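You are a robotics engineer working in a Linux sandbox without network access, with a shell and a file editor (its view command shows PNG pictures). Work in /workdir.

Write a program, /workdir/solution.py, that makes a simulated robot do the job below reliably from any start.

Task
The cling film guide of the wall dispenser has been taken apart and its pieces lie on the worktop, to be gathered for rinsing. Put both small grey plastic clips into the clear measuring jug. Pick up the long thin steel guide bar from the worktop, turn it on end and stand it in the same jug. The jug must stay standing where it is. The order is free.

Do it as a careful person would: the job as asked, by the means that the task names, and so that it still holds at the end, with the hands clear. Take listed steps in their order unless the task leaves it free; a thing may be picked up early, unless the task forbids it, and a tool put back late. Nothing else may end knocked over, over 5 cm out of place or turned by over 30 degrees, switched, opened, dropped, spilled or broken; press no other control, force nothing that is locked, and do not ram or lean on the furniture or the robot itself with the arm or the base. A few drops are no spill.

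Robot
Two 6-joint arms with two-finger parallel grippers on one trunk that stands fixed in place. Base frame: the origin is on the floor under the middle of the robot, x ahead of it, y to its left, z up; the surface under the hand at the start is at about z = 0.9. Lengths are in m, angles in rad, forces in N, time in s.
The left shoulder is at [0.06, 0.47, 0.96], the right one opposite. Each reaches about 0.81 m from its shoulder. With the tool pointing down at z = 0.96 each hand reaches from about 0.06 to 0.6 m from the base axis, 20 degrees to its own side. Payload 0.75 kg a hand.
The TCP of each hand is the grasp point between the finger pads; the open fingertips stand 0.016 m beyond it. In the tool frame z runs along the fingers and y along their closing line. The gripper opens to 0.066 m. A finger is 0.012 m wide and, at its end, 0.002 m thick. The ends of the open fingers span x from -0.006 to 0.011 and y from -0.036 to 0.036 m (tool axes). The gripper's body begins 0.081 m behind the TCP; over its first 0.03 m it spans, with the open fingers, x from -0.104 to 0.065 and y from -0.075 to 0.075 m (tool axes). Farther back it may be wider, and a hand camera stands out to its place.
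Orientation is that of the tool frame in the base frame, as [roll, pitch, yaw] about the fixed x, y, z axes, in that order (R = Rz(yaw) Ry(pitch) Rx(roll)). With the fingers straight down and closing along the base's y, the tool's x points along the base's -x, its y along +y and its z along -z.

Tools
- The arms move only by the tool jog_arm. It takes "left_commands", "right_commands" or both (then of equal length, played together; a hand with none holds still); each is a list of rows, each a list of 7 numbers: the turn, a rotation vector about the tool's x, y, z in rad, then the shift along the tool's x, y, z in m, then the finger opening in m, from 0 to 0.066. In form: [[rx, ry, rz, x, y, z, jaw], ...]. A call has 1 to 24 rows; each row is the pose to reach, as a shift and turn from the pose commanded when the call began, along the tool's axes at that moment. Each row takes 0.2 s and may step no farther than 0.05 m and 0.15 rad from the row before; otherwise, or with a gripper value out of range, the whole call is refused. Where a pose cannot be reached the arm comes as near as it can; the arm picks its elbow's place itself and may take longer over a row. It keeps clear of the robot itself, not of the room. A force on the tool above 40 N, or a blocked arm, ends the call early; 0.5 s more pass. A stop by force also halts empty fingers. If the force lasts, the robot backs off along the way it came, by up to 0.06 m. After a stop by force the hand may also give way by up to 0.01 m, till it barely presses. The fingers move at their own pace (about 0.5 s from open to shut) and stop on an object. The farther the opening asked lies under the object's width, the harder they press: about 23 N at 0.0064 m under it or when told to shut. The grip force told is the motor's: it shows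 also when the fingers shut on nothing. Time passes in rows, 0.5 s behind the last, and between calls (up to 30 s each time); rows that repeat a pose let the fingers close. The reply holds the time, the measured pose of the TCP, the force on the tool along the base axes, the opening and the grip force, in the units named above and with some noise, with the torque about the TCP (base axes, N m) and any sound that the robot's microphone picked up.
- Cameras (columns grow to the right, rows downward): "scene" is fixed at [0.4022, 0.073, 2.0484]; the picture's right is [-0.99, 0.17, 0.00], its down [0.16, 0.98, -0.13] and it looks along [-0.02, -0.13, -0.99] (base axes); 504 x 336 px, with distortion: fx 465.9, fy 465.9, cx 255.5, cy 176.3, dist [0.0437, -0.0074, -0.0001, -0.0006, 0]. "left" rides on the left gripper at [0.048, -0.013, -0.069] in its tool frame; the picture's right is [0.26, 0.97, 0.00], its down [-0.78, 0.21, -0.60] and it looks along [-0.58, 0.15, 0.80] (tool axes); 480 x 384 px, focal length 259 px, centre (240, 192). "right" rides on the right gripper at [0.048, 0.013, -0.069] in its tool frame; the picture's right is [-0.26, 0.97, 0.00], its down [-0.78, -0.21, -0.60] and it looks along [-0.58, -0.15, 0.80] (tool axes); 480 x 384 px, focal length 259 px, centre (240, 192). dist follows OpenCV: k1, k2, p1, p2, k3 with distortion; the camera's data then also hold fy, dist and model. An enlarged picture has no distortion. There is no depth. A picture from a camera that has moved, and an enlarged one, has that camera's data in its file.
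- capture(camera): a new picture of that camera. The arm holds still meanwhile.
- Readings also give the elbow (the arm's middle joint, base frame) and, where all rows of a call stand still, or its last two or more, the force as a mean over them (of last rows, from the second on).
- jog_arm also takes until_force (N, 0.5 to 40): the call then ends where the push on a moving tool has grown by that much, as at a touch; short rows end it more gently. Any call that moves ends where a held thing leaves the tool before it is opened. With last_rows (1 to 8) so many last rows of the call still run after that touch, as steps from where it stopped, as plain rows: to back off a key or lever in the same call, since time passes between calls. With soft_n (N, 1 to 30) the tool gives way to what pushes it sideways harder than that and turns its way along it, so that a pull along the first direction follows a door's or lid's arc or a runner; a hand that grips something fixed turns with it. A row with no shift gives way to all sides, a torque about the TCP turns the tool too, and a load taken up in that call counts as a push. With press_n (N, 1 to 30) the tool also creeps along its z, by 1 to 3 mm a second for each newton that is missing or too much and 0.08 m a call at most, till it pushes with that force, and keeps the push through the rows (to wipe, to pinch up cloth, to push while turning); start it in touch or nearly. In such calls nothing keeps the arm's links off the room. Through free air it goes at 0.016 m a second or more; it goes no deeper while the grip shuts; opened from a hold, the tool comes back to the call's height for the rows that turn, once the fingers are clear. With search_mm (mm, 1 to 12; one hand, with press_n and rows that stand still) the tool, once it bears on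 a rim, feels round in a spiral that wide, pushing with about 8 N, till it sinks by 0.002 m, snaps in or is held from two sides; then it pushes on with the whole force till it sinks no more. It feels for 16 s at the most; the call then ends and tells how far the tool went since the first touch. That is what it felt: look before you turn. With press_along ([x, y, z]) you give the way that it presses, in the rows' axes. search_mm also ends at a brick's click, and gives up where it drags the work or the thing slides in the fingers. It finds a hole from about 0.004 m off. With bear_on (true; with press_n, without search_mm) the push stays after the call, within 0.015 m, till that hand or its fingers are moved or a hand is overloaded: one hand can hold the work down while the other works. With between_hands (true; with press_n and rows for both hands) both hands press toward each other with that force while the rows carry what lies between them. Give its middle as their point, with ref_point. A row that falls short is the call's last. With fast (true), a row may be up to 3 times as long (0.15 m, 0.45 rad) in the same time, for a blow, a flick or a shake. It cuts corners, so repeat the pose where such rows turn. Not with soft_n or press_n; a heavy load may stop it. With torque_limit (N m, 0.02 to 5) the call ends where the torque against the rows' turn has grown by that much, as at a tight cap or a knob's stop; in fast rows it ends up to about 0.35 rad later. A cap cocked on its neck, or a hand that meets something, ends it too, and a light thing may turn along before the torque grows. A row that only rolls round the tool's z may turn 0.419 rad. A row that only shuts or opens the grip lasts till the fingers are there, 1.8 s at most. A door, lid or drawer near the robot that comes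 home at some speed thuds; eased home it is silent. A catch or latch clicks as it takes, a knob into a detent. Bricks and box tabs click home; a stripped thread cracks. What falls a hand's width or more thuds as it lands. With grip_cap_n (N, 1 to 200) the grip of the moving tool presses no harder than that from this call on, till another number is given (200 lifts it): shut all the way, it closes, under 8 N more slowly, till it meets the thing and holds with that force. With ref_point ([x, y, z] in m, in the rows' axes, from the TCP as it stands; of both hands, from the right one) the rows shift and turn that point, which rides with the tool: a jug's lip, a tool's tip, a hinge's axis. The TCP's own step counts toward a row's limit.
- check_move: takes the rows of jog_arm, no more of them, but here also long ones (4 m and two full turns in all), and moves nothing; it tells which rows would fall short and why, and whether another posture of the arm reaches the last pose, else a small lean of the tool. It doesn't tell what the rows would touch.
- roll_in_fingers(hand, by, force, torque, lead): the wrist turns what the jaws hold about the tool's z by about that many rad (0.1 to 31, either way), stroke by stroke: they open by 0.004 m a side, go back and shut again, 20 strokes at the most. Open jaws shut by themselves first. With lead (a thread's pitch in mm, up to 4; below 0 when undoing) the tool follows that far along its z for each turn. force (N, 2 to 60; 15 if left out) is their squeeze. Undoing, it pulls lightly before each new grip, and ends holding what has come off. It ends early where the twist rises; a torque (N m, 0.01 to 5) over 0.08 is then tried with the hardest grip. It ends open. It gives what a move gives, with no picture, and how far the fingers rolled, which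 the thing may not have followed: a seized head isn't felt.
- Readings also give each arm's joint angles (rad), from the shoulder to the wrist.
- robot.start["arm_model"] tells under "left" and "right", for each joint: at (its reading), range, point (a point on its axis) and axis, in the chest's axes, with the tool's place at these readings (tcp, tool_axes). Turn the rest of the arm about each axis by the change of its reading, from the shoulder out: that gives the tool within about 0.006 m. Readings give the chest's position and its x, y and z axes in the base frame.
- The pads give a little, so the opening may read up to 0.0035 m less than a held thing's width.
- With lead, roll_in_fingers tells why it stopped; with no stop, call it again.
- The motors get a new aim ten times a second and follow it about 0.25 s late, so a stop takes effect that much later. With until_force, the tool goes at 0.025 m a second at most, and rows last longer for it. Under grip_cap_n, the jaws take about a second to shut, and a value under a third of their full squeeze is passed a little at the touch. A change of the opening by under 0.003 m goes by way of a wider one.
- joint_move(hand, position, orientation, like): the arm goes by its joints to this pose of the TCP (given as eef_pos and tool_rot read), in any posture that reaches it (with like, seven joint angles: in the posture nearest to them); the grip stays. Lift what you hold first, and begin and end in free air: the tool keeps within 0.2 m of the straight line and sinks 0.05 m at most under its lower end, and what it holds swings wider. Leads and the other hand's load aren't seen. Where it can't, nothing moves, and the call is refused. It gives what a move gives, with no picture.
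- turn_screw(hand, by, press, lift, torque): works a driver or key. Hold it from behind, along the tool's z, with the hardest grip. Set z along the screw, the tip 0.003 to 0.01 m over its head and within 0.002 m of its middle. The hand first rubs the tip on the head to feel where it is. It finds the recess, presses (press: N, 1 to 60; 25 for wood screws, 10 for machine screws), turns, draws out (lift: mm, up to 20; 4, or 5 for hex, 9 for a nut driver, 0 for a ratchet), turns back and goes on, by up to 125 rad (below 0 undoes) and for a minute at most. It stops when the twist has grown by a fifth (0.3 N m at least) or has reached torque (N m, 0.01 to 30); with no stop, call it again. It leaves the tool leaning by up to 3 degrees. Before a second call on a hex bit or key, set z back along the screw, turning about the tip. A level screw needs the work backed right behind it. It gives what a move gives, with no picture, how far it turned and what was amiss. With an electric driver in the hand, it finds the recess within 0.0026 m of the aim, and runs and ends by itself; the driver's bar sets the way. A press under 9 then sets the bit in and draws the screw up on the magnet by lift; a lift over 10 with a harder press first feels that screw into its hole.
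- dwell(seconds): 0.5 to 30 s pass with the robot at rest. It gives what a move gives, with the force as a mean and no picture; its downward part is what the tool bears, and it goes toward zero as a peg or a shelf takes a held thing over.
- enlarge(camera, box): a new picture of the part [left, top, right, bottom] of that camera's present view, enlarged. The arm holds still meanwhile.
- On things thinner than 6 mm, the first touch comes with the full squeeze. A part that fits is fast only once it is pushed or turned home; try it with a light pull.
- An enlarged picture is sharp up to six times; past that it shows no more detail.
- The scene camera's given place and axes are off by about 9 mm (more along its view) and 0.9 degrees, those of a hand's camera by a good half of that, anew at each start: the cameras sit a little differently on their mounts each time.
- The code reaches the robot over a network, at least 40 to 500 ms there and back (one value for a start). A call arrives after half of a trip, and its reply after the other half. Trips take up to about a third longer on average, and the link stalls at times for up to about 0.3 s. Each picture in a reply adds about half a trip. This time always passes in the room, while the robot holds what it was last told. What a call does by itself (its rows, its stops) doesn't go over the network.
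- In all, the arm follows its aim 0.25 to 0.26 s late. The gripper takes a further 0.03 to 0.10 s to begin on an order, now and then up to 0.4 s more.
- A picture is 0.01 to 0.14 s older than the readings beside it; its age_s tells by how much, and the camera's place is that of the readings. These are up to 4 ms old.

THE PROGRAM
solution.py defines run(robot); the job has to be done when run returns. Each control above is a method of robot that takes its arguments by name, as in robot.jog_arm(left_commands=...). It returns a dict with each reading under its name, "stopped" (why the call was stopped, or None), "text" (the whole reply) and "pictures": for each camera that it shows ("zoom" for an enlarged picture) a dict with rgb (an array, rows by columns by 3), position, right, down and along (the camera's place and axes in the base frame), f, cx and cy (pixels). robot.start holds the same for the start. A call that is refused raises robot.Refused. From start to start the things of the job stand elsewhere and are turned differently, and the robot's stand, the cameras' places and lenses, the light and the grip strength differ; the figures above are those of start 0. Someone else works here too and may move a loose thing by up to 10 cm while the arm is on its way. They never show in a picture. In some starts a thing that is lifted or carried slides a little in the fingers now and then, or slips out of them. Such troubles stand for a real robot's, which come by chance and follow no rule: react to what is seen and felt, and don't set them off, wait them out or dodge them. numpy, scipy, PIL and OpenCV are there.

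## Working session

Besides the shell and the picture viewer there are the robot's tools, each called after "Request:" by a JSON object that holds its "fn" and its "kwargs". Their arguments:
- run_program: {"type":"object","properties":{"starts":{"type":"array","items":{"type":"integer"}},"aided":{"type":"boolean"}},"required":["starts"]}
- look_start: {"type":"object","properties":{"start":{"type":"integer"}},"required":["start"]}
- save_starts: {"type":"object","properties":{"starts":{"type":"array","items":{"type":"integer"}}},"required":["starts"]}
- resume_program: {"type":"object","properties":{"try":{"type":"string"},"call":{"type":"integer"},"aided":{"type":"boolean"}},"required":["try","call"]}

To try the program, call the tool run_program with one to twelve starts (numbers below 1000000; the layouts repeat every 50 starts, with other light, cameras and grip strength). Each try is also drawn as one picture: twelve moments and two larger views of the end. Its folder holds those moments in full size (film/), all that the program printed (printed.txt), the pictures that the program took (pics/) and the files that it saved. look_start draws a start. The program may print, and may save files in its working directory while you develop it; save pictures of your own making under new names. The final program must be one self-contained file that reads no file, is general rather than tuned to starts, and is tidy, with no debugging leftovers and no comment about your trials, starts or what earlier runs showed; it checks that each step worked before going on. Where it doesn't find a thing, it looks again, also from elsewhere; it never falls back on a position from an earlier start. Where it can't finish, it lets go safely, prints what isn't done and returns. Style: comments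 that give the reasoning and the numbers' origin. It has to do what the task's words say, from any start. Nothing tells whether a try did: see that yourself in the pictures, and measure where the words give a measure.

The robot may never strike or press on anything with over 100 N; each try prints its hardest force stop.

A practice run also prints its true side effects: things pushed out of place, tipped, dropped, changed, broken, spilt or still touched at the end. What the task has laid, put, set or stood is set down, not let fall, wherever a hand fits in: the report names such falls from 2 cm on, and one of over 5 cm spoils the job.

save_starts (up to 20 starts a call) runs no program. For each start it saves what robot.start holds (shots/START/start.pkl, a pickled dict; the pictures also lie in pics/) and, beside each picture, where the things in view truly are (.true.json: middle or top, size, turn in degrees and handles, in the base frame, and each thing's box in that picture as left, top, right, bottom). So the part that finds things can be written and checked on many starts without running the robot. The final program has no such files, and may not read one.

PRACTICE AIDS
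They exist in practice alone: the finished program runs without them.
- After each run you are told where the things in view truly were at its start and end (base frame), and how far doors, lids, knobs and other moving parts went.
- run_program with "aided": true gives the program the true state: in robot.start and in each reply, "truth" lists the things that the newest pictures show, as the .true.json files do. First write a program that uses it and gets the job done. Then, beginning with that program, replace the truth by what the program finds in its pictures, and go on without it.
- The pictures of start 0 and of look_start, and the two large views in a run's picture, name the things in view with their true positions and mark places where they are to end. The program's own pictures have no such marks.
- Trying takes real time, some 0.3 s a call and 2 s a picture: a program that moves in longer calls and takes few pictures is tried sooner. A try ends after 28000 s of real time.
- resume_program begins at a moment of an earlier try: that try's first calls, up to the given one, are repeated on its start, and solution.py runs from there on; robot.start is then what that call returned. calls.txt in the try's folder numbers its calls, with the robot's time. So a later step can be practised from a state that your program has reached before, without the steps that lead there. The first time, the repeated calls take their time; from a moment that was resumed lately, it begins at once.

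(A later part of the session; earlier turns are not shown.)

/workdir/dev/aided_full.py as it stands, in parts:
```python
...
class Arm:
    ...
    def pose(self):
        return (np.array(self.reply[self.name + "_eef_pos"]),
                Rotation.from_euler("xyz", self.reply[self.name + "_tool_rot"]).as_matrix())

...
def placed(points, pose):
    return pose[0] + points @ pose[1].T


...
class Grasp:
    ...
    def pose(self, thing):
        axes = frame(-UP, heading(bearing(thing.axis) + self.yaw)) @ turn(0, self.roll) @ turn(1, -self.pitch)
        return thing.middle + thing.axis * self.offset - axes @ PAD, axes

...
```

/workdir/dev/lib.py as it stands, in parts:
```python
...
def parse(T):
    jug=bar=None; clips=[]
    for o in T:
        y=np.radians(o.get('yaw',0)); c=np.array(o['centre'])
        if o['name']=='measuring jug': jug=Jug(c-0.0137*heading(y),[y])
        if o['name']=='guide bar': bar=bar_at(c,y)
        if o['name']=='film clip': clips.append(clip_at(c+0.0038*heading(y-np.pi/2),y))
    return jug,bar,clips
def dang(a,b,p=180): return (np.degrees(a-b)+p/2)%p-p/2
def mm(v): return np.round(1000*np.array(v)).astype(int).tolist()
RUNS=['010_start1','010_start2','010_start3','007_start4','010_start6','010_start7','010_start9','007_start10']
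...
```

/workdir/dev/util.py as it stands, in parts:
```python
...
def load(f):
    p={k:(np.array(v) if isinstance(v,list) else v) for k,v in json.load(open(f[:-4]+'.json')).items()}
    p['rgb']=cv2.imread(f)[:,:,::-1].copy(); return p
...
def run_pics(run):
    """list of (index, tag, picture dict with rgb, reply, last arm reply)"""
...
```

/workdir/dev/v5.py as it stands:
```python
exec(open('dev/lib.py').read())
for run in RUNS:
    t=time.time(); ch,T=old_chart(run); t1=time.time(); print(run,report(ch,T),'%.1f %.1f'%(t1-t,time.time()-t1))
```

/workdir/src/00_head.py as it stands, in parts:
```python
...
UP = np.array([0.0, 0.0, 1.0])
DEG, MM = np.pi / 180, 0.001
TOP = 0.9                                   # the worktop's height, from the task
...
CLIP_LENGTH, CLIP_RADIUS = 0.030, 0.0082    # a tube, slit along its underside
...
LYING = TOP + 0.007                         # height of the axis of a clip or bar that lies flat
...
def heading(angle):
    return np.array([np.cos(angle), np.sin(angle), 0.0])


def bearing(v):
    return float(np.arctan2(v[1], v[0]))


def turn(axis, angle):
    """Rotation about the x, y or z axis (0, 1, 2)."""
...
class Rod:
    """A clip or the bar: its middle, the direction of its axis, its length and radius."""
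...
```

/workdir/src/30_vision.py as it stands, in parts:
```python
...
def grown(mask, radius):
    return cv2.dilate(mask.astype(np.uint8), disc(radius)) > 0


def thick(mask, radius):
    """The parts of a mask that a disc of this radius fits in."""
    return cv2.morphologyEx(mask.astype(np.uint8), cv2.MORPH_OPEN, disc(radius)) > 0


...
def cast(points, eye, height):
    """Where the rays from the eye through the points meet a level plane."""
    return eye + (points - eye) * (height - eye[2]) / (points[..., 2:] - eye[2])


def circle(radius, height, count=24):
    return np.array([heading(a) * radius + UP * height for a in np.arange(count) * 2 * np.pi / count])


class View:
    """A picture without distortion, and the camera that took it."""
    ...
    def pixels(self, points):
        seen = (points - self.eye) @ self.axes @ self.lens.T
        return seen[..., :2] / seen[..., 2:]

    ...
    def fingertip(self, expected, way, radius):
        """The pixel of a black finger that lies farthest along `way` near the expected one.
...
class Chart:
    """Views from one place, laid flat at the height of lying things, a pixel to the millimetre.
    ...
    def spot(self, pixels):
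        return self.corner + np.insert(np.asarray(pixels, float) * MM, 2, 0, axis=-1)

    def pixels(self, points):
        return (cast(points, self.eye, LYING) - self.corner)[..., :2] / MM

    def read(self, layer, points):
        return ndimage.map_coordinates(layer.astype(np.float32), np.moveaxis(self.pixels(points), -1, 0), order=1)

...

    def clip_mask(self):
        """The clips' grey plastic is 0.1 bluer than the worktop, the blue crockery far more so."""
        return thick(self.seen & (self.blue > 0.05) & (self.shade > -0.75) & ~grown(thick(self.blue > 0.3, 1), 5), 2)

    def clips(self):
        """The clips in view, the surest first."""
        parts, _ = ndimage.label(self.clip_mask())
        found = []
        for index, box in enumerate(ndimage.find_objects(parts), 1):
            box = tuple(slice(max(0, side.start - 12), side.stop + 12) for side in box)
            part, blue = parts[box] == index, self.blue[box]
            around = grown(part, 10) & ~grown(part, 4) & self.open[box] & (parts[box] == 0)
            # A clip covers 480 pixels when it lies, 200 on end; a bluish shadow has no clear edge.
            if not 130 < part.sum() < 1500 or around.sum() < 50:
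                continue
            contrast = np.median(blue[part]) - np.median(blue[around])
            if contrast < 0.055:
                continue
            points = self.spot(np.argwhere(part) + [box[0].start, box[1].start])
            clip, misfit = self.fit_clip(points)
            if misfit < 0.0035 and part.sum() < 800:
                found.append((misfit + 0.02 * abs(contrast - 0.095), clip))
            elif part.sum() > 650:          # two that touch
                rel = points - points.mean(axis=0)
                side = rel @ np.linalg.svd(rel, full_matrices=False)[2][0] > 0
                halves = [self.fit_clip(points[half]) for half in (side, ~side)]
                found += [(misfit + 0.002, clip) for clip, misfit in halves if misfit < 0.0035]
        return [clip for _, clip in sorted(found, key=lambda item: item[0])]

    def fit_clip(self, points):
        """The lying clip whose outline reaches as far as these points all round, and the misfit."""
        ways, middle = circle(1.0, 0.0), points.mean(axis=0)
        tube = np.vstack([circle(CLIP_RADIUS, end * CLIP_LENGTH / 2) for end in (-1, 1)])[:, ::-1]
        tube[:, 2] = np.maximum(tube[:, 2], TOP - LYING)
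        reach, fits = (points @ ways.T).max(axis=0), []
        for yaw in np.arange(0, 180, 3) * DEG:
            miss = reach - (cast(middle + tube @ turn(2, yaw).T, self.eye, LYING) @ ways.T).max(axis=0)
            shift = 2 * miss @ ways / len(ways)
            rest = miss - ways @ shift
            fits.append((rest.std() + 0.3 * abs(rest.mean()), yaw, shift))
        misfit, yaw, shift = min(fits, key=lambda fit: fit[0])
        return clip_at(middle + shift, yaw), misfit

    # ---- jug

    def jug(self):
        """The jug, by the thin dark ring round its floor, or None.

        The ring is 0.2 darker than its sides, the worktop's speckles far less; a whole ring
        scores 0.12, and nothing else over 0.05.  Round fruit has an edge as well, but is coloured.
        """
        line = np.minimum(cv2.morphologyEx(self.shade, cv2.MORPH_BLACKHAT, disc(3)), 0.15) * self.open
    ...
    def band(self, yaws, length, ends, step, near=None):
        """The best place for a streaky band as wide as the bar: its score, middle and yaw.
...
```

View /workdir/dev/m.png

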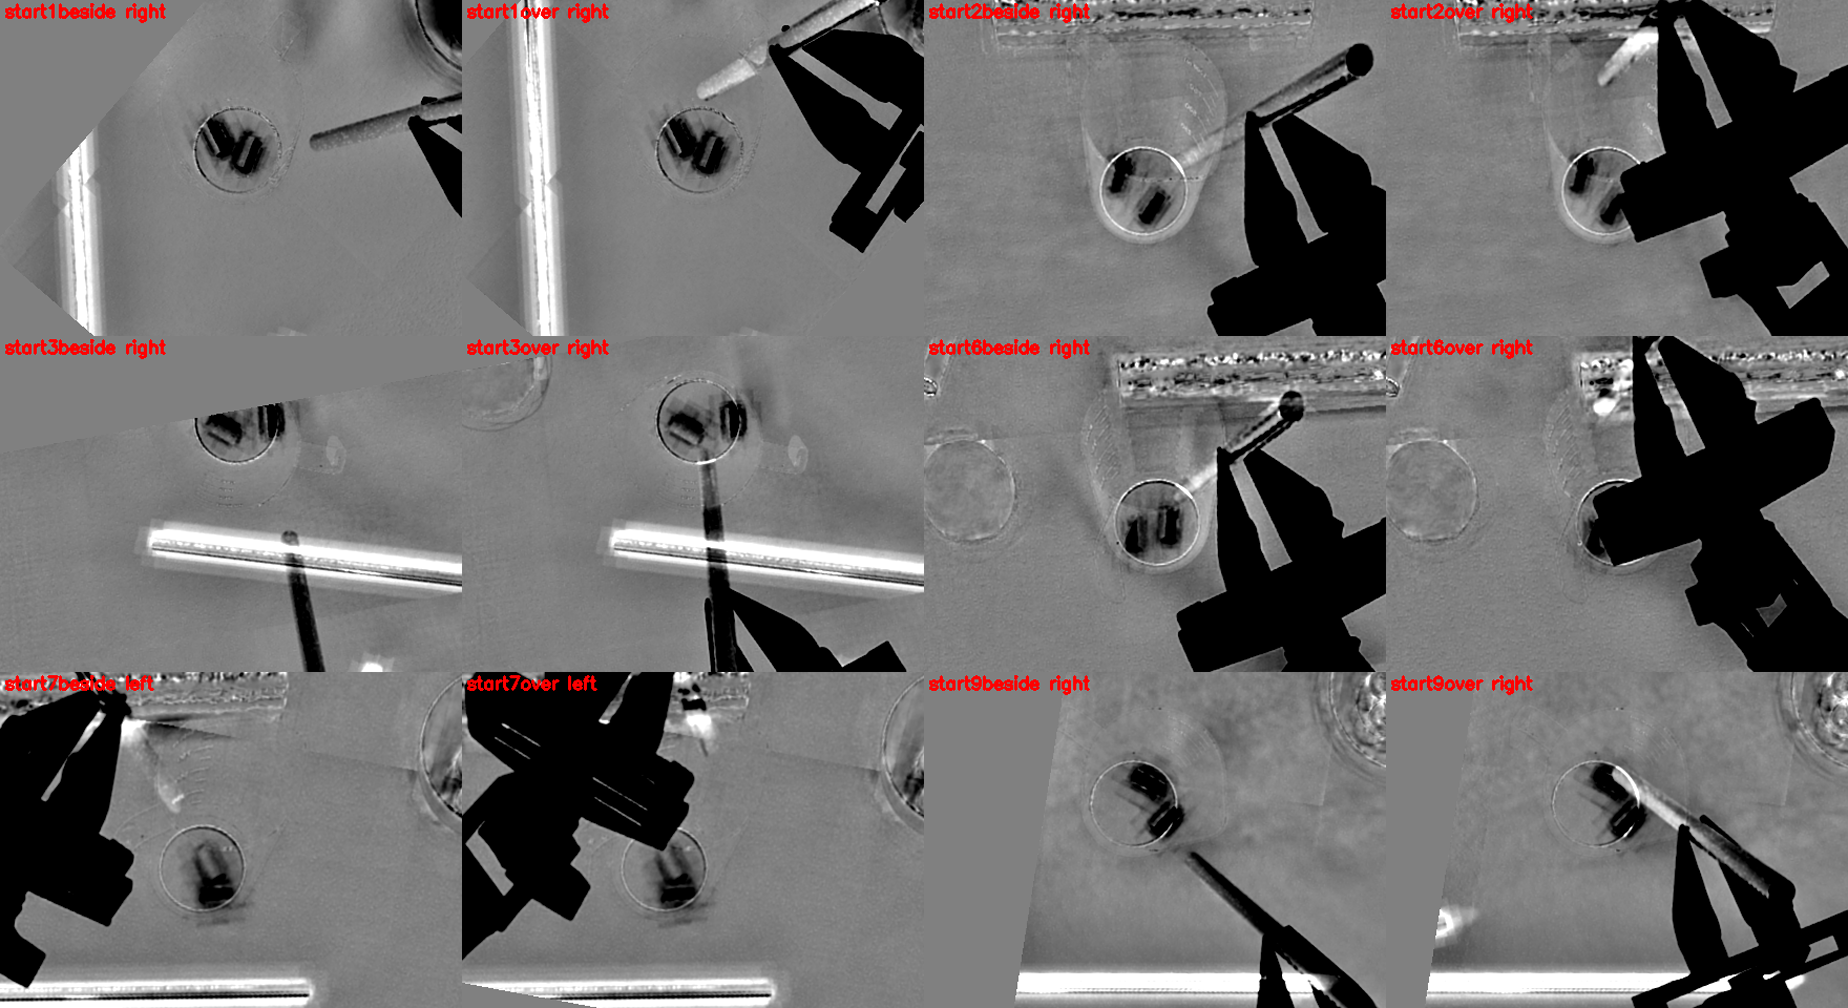

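```bash
cd /workdir && python - <<'EOF'
s=open('src/30_vision.py').read()
a=s.index("    def clip_mask(self):"); b=s.index("    # ---- jug")
s=s[:a]+'''    def clip_mask(self):
        """The clips' grey plastic is 0.1 bluer than the worktop, the blue crockery far more so."""
        crockery = grown(thick((self.blue > 0.22) & (self.shade > -0.75), 1), 6)
        return thick(self.seen & (self.blue > 0.045) & (self.shade > -0.75) & ~crockery, 2)

    def clips(self):
        """The clips in view."""
        parts, _ = ndimage.label(self.clip_mask())
        found = []
        for index, box in enumerate(ndimage.find_objects(parts), 1):
            box = tuple(slice(max(0, side.start - 12), side.stop + 12) for side in box)
            part, blue = parts[box] == index, self.blue[box]
            around = grown(part, 10) & ~grown(part, 4) & self.open[box] & (parts[box] == 0)
            # A clip covers 500 pixels when it lies, 200 on end; a bluish shadow has no clear edge.
            if not 150 < part.sum() < 1600 or around.sum() < 50:
                continue
            ground = np.median(blue[around])
            if np.median(blue[part]) < ground + 0.05 or np.percentile(blue[part], 95) > ground + 0.17:
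                continue
            points = self.spot(np.argwhere(part) + [box[0].start, box[1].start])
            fits = [self.fit_clip(points)]
            if fits[0][1] > 0.002 and part.sum() > 700:     # two that touch
                rel = points - points.mean(axis=0)
                side = rel @ np.linalg.svd(rel, full_matrices=False)[2][0] > 0
                fits = [self.fit_clip(points[half]) for half in (side, ~side)]
            found += [clip for clip, misfit in fits if misfit < 0.0028]
        return found

    def fit_clip(self, points):
        """The clip, lying or on end, whose outline reaches as far as these points; and the misfit."""
        ways, middle = circle(1.0, 0.0), points.mean(axis=0)
        on_end = np.vstack([circle(CLIP_RADIUS, end * CLIP_LENGTH / 2) for end in (-1, 1)])
        lying = np.maximum(on_end[:, ::-1], [-1, -1, TOP - LYING])
        shapes = [(heading(yaw), lying @ turn(2, yaw).T) for yaw in np.arange(0, 180, 3) * DEG]
        shapes.append((UP, on_end + UP * (TOP + CLIP_LENGTH / 2 - LYING)))
        reach, fits = (points @ ways.T).max(axis=0), []
        for axis, shape in shapes:
            miss = reach - (cast(middle + shape, self.eye, LYING) @ ways.T).max(axis=0)
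            shift = 2 * miss @ ways / len(ways)
            rest = miss - ways @ shift
            fits.append((Rod(middle + shift, axis, CLIP_LENGTH, CLIP_RADIUS),
                         rest.std() + 0.3 * abs(rest.mean()) + 0.0005 * axis[2]))
        return min(fits, key=lambda fit: fit[1])

'''+s[b:]
open('src/30_vision.py','w').write(s)
EOF
cat > dev/v9.py <<'EOF'
exec(open('dev/lib.py').read())
def mount(view,pose,width):
    corners=placed(np.array([[0.011,side*(width/2+0.001),0.016] for side in(-1,1)]),pose); e=view.pixels(corners)
    ways=view.pixels(corners+np.array([[0.0016,-side*0.0011,0] for side in(-1,1)])@pose[1].T)-e
    tips=[view.fingertip(a,w,50) for a,w in zip(e,ways)]
    if any(t is None for t in tips): return None,None
    f=least_squares(lambda s:(view.pixels(corners-pose[1]@s)-tips).ravel(),np.zeros(3)); return f.x,np.linalg.norm(f.fun)
for run in RUNS:
    L,P=run_pics(run); print(run)
    for h in('left','right'):
        l=L[0][2]; pose=(np.array(l[h+'_eef_pos']),Rotation.from_euler('xyz',l[h+'_tool_rot']).as_matrix())
        m,res=mount(View(pickle.load(open('shots/%s/start.pkl'%run.split('start')[1],'rb'))['pictures'][h]),pose,l[h+'_gripper_width'])
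        print('   start',h[0],None if m is None else (np.round(m*1000,1).tolist(),round(res,1)),end='')
    print()
    for i,t,p,r,l in P:
        if t[:5] in('clip0','clip1','clip2','bar0 ','bar1 ','bar2 '):
            h=t.split()[1]; v=View(p); pose=(np.array(l[h+'_eef_pos']),Rotation.from_euler('xyz',l[h+'_tool_rot']).as_matrix())
            m,res=mount(v,pose,l[h+'_gripper_width']); out='   %s mount %s'%(t[:7],None if m is None else (np.round(m*1000,1).tolist(),round(res,1)))
            if m is not None: v.eye=v.eye+pose[1]@m
            _,bar,clips=parse(r['truth']); c0=pose[0]; ch=Chart([v],c0[:2]-0.13,c0[:2]+0.13)
            if t[0]=='c':
                for c in ch.clips():
                    k=min(clips,key=lambda k:np.linalg.norm(k.middle-c.middle)); out+=' clip err(tool) %s %.0f'%(mm((c.middle-k.middle)@pose[1])[:2],dang(bearing(c.axis),bearing(k.axis)))
            else:
                y=bearing(bar.axis); s,mid,yaw=ch.band(y+np.arange(-20,21)*DEG,0.14,0,1); n=heading(y+np.pi/2); at=mid+heading(yaw)*((c0-mid)@heading(yaw))
                out+=' bar %.2f lat %.1f along %.0f yaw %.0f'%(s,1000*(at-bar.middle)@n,1000*(mid-c0)@heading(y),dang(yaw,y))
            if run in RUNS[:3]+RUNS[6:7]: print(out)
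EOF
python dev/v5.py | cut -c1-150; python dev/v9.py
```

```text
010_start1 jug [8, 10] h [-2.  4.] n2 bar 0.42 [14, 9] 0.0 clip [5, 10] 0 clip [8, 13] 0 1.6 2.9
010_start2 jug [12, 1] h [-5.  7.] n3 bar 0.50 [9, -2] 0.5 clip [7, 3] -1 clip [7, 1] -1 1.3 2.6
010_start3 jug [15, -2] h [-6.  0.] n2 bar 0.49 [19, -7] 1.0 clip [22, 1] 1 clip [19, -2] -2 1.3 2.4
007_start4 jug [-10, 8] h [-1.  5.] n2 bar 0.60 [-10, 3] 0.0 clip [-11, 8] 0 clip [-11, 8] -4 1.1 2.9
010_start6 jug [-7, -1] h [-4.  2.] n2 bar 0.53 [-2, -6] 0.5 clip [-7, -5] 1 clip [-7, -3] -3 2.1 3.0
010_start7 jug [2, -6] h [-8. -2.] n2 bar 0.51 [-3, -8] 1.5 clip [3, -9] -2 clip [-1, -8] -1 clip [330, -295] -71  <<<<< 3 of 2 1.3 2.9
010_start9 jug [4, 6] h [-6.  0.] n2 bar 0.57 [8, 5] 0.0 clip [3, 6] 1 clip [4, 7] -3 1.4 3.0
007_start10 jug [2, -15] h [-6.  0.] n2 bar 0.47 [5, -14] -1.5 clip [3, -13] 0 clip [2, -13] -1 1.2 2.7
010_start1
   start l ([5.0, 5.0, -1.1], np.float64(0.3))   start r ([4.8, -1.8, -7.3], np.float64(0.8))
   clip0 r mount ([5.6, -2.1, -8.9], np.float64(0.7)) clip err(tool) [-10, 5] 0
   clip1 r mount ([5.4, -1.7, -8.7], np.float64(0.7)) clip err(tool) [-6, 9] 3
   clip2 r mount ([8.7, -0.0, -14.9], np.float64(1.5)) clip err(tool) [-6, 13] -6
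   clip0 r mount ([5.6, -1.6, -9.2], np.float64(0.5)) clip err(tool) [-7, 5] 0
   clip1 r mount ([5.2, -2.0, -9.2], np.float64(0.5)) clip err(tool) [-1, 6] 0
   clip2 r mount ([5.9, -1.8, -9.7], np.float64(0.4)) clip err(tool) [2, 5] 3
   bar0 ri mount ([6.3, -1.8, -10.2], np.float64(0.7)) bar 0.54 lat 8.7 along 56 yaw 2
   bar1 ri mount ([5.3, -2.0, -9.2], np.float64(1.9)) bar 0.58 lat 9.4 along 32 yaw 1
   bar2 ri mount None bar 0.53 lat 12.4 along 28 yaw 0
010_start2
   start l ([-2.0, 3.1, -5.4], np.float64(0.1))   start r ([4.1, 3.7, -3.3], np.float64(1.1))
   clip0 l mount ([-1.5, 3.0, -6.5], np.float64(0.3)) clip err(tool) [0, 0] 2 clip err(tool) [-5, -4] -4
   clip1 l mount ([-1.0, 2.8, -6.8], np.float64(0.2)) clip err(tool) [1, 0] 2
   clip2 l mount ([36.9, -18.5, -118.0], np.float64(9.6))
   clip0 l mount ([-0.7, 2.5, -7.3], np.float64(0.5)) clip err(tool) [2, 2] 2
   clip1 l mount ([-10.3, 1.0, 6.6], np.float64(17.5)) clip err(tool) [-2, -2] 2
   clip2 l mount ([-1.7, 2.8, -5.5], np.float64(0.5)) clip err(tool) [1, 1] 2
   bar0 ri mount ([6.0, 3.1, -4.8], np.float64(0.6)) bar 0.63 lat -5.3 along 55 yaw 2
   bar0 ri mount ([5.7, 3.2, -3.8], np.float64(0.4)) bar 0.63 lat -2.3 along 59 yaw 2
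   bar1 ri mount ([5.3, 3.4, -4.4], np.float64(0.1)) bar 0.62 lat 0.5 along 43 yaw 0
   bar2 ri mount None bar 0.62 lat -4.4 along 24 yaw 0
010_start3
   start l ([-3.9, 7.7, -1.6], np.float64(0.9))   start r ([5.8, 3.1, 5.1], np.float64(0.0))
   clip0 l mount ([-3.4, 8.5, -1.8], np.float64(0.7)) clip err(tool) [2, 13] 4
   clip1 l mount ([-3.6, 8.3, -1.7], np.float64(0.3)) clip err(tool) [1, 10] 1
   clip2 l mount ([-4.2, 7.6, -0.9], np.float64(0.1)) clip err(tool) [1, 8] 0
   clip0 r mount ([6.5, 3.4, 3.7], np.float64(0.0)) clip err(tool) [23, 2] -2
   clip1 r mount ([6.3, 3.3, 3.0], np.float64(0.1)) clip err(tool) [15, 0] -5
   clip2 r mount ([16.3, 3.0, -13.6], np.float64(3.0)) clip err(tool) [11, -4] -5
   bar0 ri mount ([6.7, 3.4, 3.7], np.float64(0.3)) bar 0.64 lat 10.3 along 60 yaw -5
   bar1 ri mount ([7.0, 2.7, 2.1], np.float64(0.1)) bar 0.67 lat 1.8 along 65 yaw -4
   bar2 ri mount None bar 0.64 lat -5.6 along 62 yaw -3
007_start4
   start l ([4.6, -1.1, 0.0], np.float64(0.6))   start r ([-5.1, 0.3, 10.8], np.float64(0.8))
010_start6
   start l ([4.8, -4.1, -8.1], np.float64(0.1))   start r ([3.8, -0.9, 0.7], np.float64(0.3))
010_start7
   start l ([1.1, -0.8, -0.3], np.float64(0.3))   start r ([7.4, -2.1, -1.8], np.float64(0.7))
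010_start9
   start l ([-3.2, -1.9, 2.2], np.float64(1.2))   start r ([7.8, 0.7, -15.1], np.float64(0.0))
   clip0 l mount ([-2.7, -2.9, 0.9], np.float64(0.3)) clip err(tool) [7, -3] 0
   clip1 l mount ([-3.0, -3.0, 0.8], np.float64(0.5)) clip err(tool) [6, 0] 0
   clip2 l mount ([9.7, -1.9, -25.4], np.float64(7.6))
   clip0 r mount ([8.3, -0.0, -16.8], np.float64(0.1)) clip err(tool) [7, -3] 1
   clip1 r mount ([9.0, 0.6, -18.1], np.float64(0.6)) clip err(tool) [3, -2] 1
   clip2 r mount ([19.4, -0.4, -49.5], np.float64(7.9)) clip err(tool) [-6, -10] -2
   bar0 ri mount ([9.1, 0.5, -17.1], np.float64(0.1)) bar 0.80 lat 1.1 along -59 yaw -2
   bar1 ri mount ([8.8, 1.1, -17.1], np.float64(0.2)) bar 0.79 lat 3.8 along -43 yaw -3
   bar2 ri mount None bar 0.73 lat 2.4 along -59 yaw -3
007_start10
   start l ([3.5, -7.1, 2.8], np.float64(1.1))   start r ([2.2, 0.3, 1.9], np.float64(0.9))
```

```bash
cd /workdir && cat > dev/v10.py <<'EOF'
exec(open('dev/lib.py').read())
def mount(view,pose,width):
    corners=placed(np.array([[0.011,side*(width/2+0.001),0.016] for side in(-1,1)]),pose); e=view.pixels(corners)
    ways=view.pixels(corners+np.array([[0.0016,-side*0.0011,0] for side in(-1,1)])@pose[1].T)-e
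    tips=[view.fingertip(a,w,50) for a,w in zip(e,ways)]
    if any(t is None for t in tips): return None,None
    f=least_squares(lambda s:(view.pixels(corners-pose[1]@s)-tips).ravel(),np.zeros(3)); return f.x,np.linalg.norm(f.fun)
M=[]
for s in range(40):
    l=pickle.load(open('shots/%d/start.pkl'%s,'rb'))
    for h in('left','right'):
        pose=(np.array(l[h+'_eef_pos']),Rotation.from_euler('xyz',l[h+'_tool_rot']).as_matrix())
        m,res=mount(View(l['pictures'][h]),pose,l[h+'_gripper_width'])
        if m is None or res>1.8: print(s,h,m,res)
        else: M.append([*m*1000,res])
M=np.array(M); print(len(M),M.mean(0),M.std(0),np.abs(M).max(0))
L,P=run_pics('010_start1'); l=L[0][2]
for i,t,p,r,last in P:
    if t[:4]=='clip':
        h='right'; f=lambda l,p:(p['position']-l[h+'_eef_pos'])@Rotation.from_euler('xyz',l[h+'_tool_rot']).as_matrix()
        print(np.round(1000*(f(last,p)-f(l,l['pictures'][h])),1),end='')
EOF
python dev/v10.py
```

```text
21 left None None
79 [ 3.52952477 -0.38607655 -1.46696842  0.60932448] [3.71525294 3.32336043 5.21219145 0.41213947] [11.40803667  9.11920069 15.08460471  1.72439539]
[-0.3  0.4  0.1][-0.2 -0.   0.1][-0.2  0.   0.1][-0.3  0.2  0. ][-0.5 -0.1  0.7][-0.1  0.2  1.2][-0.3  0.   0.2][-0.5  0.1  0.2]
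```

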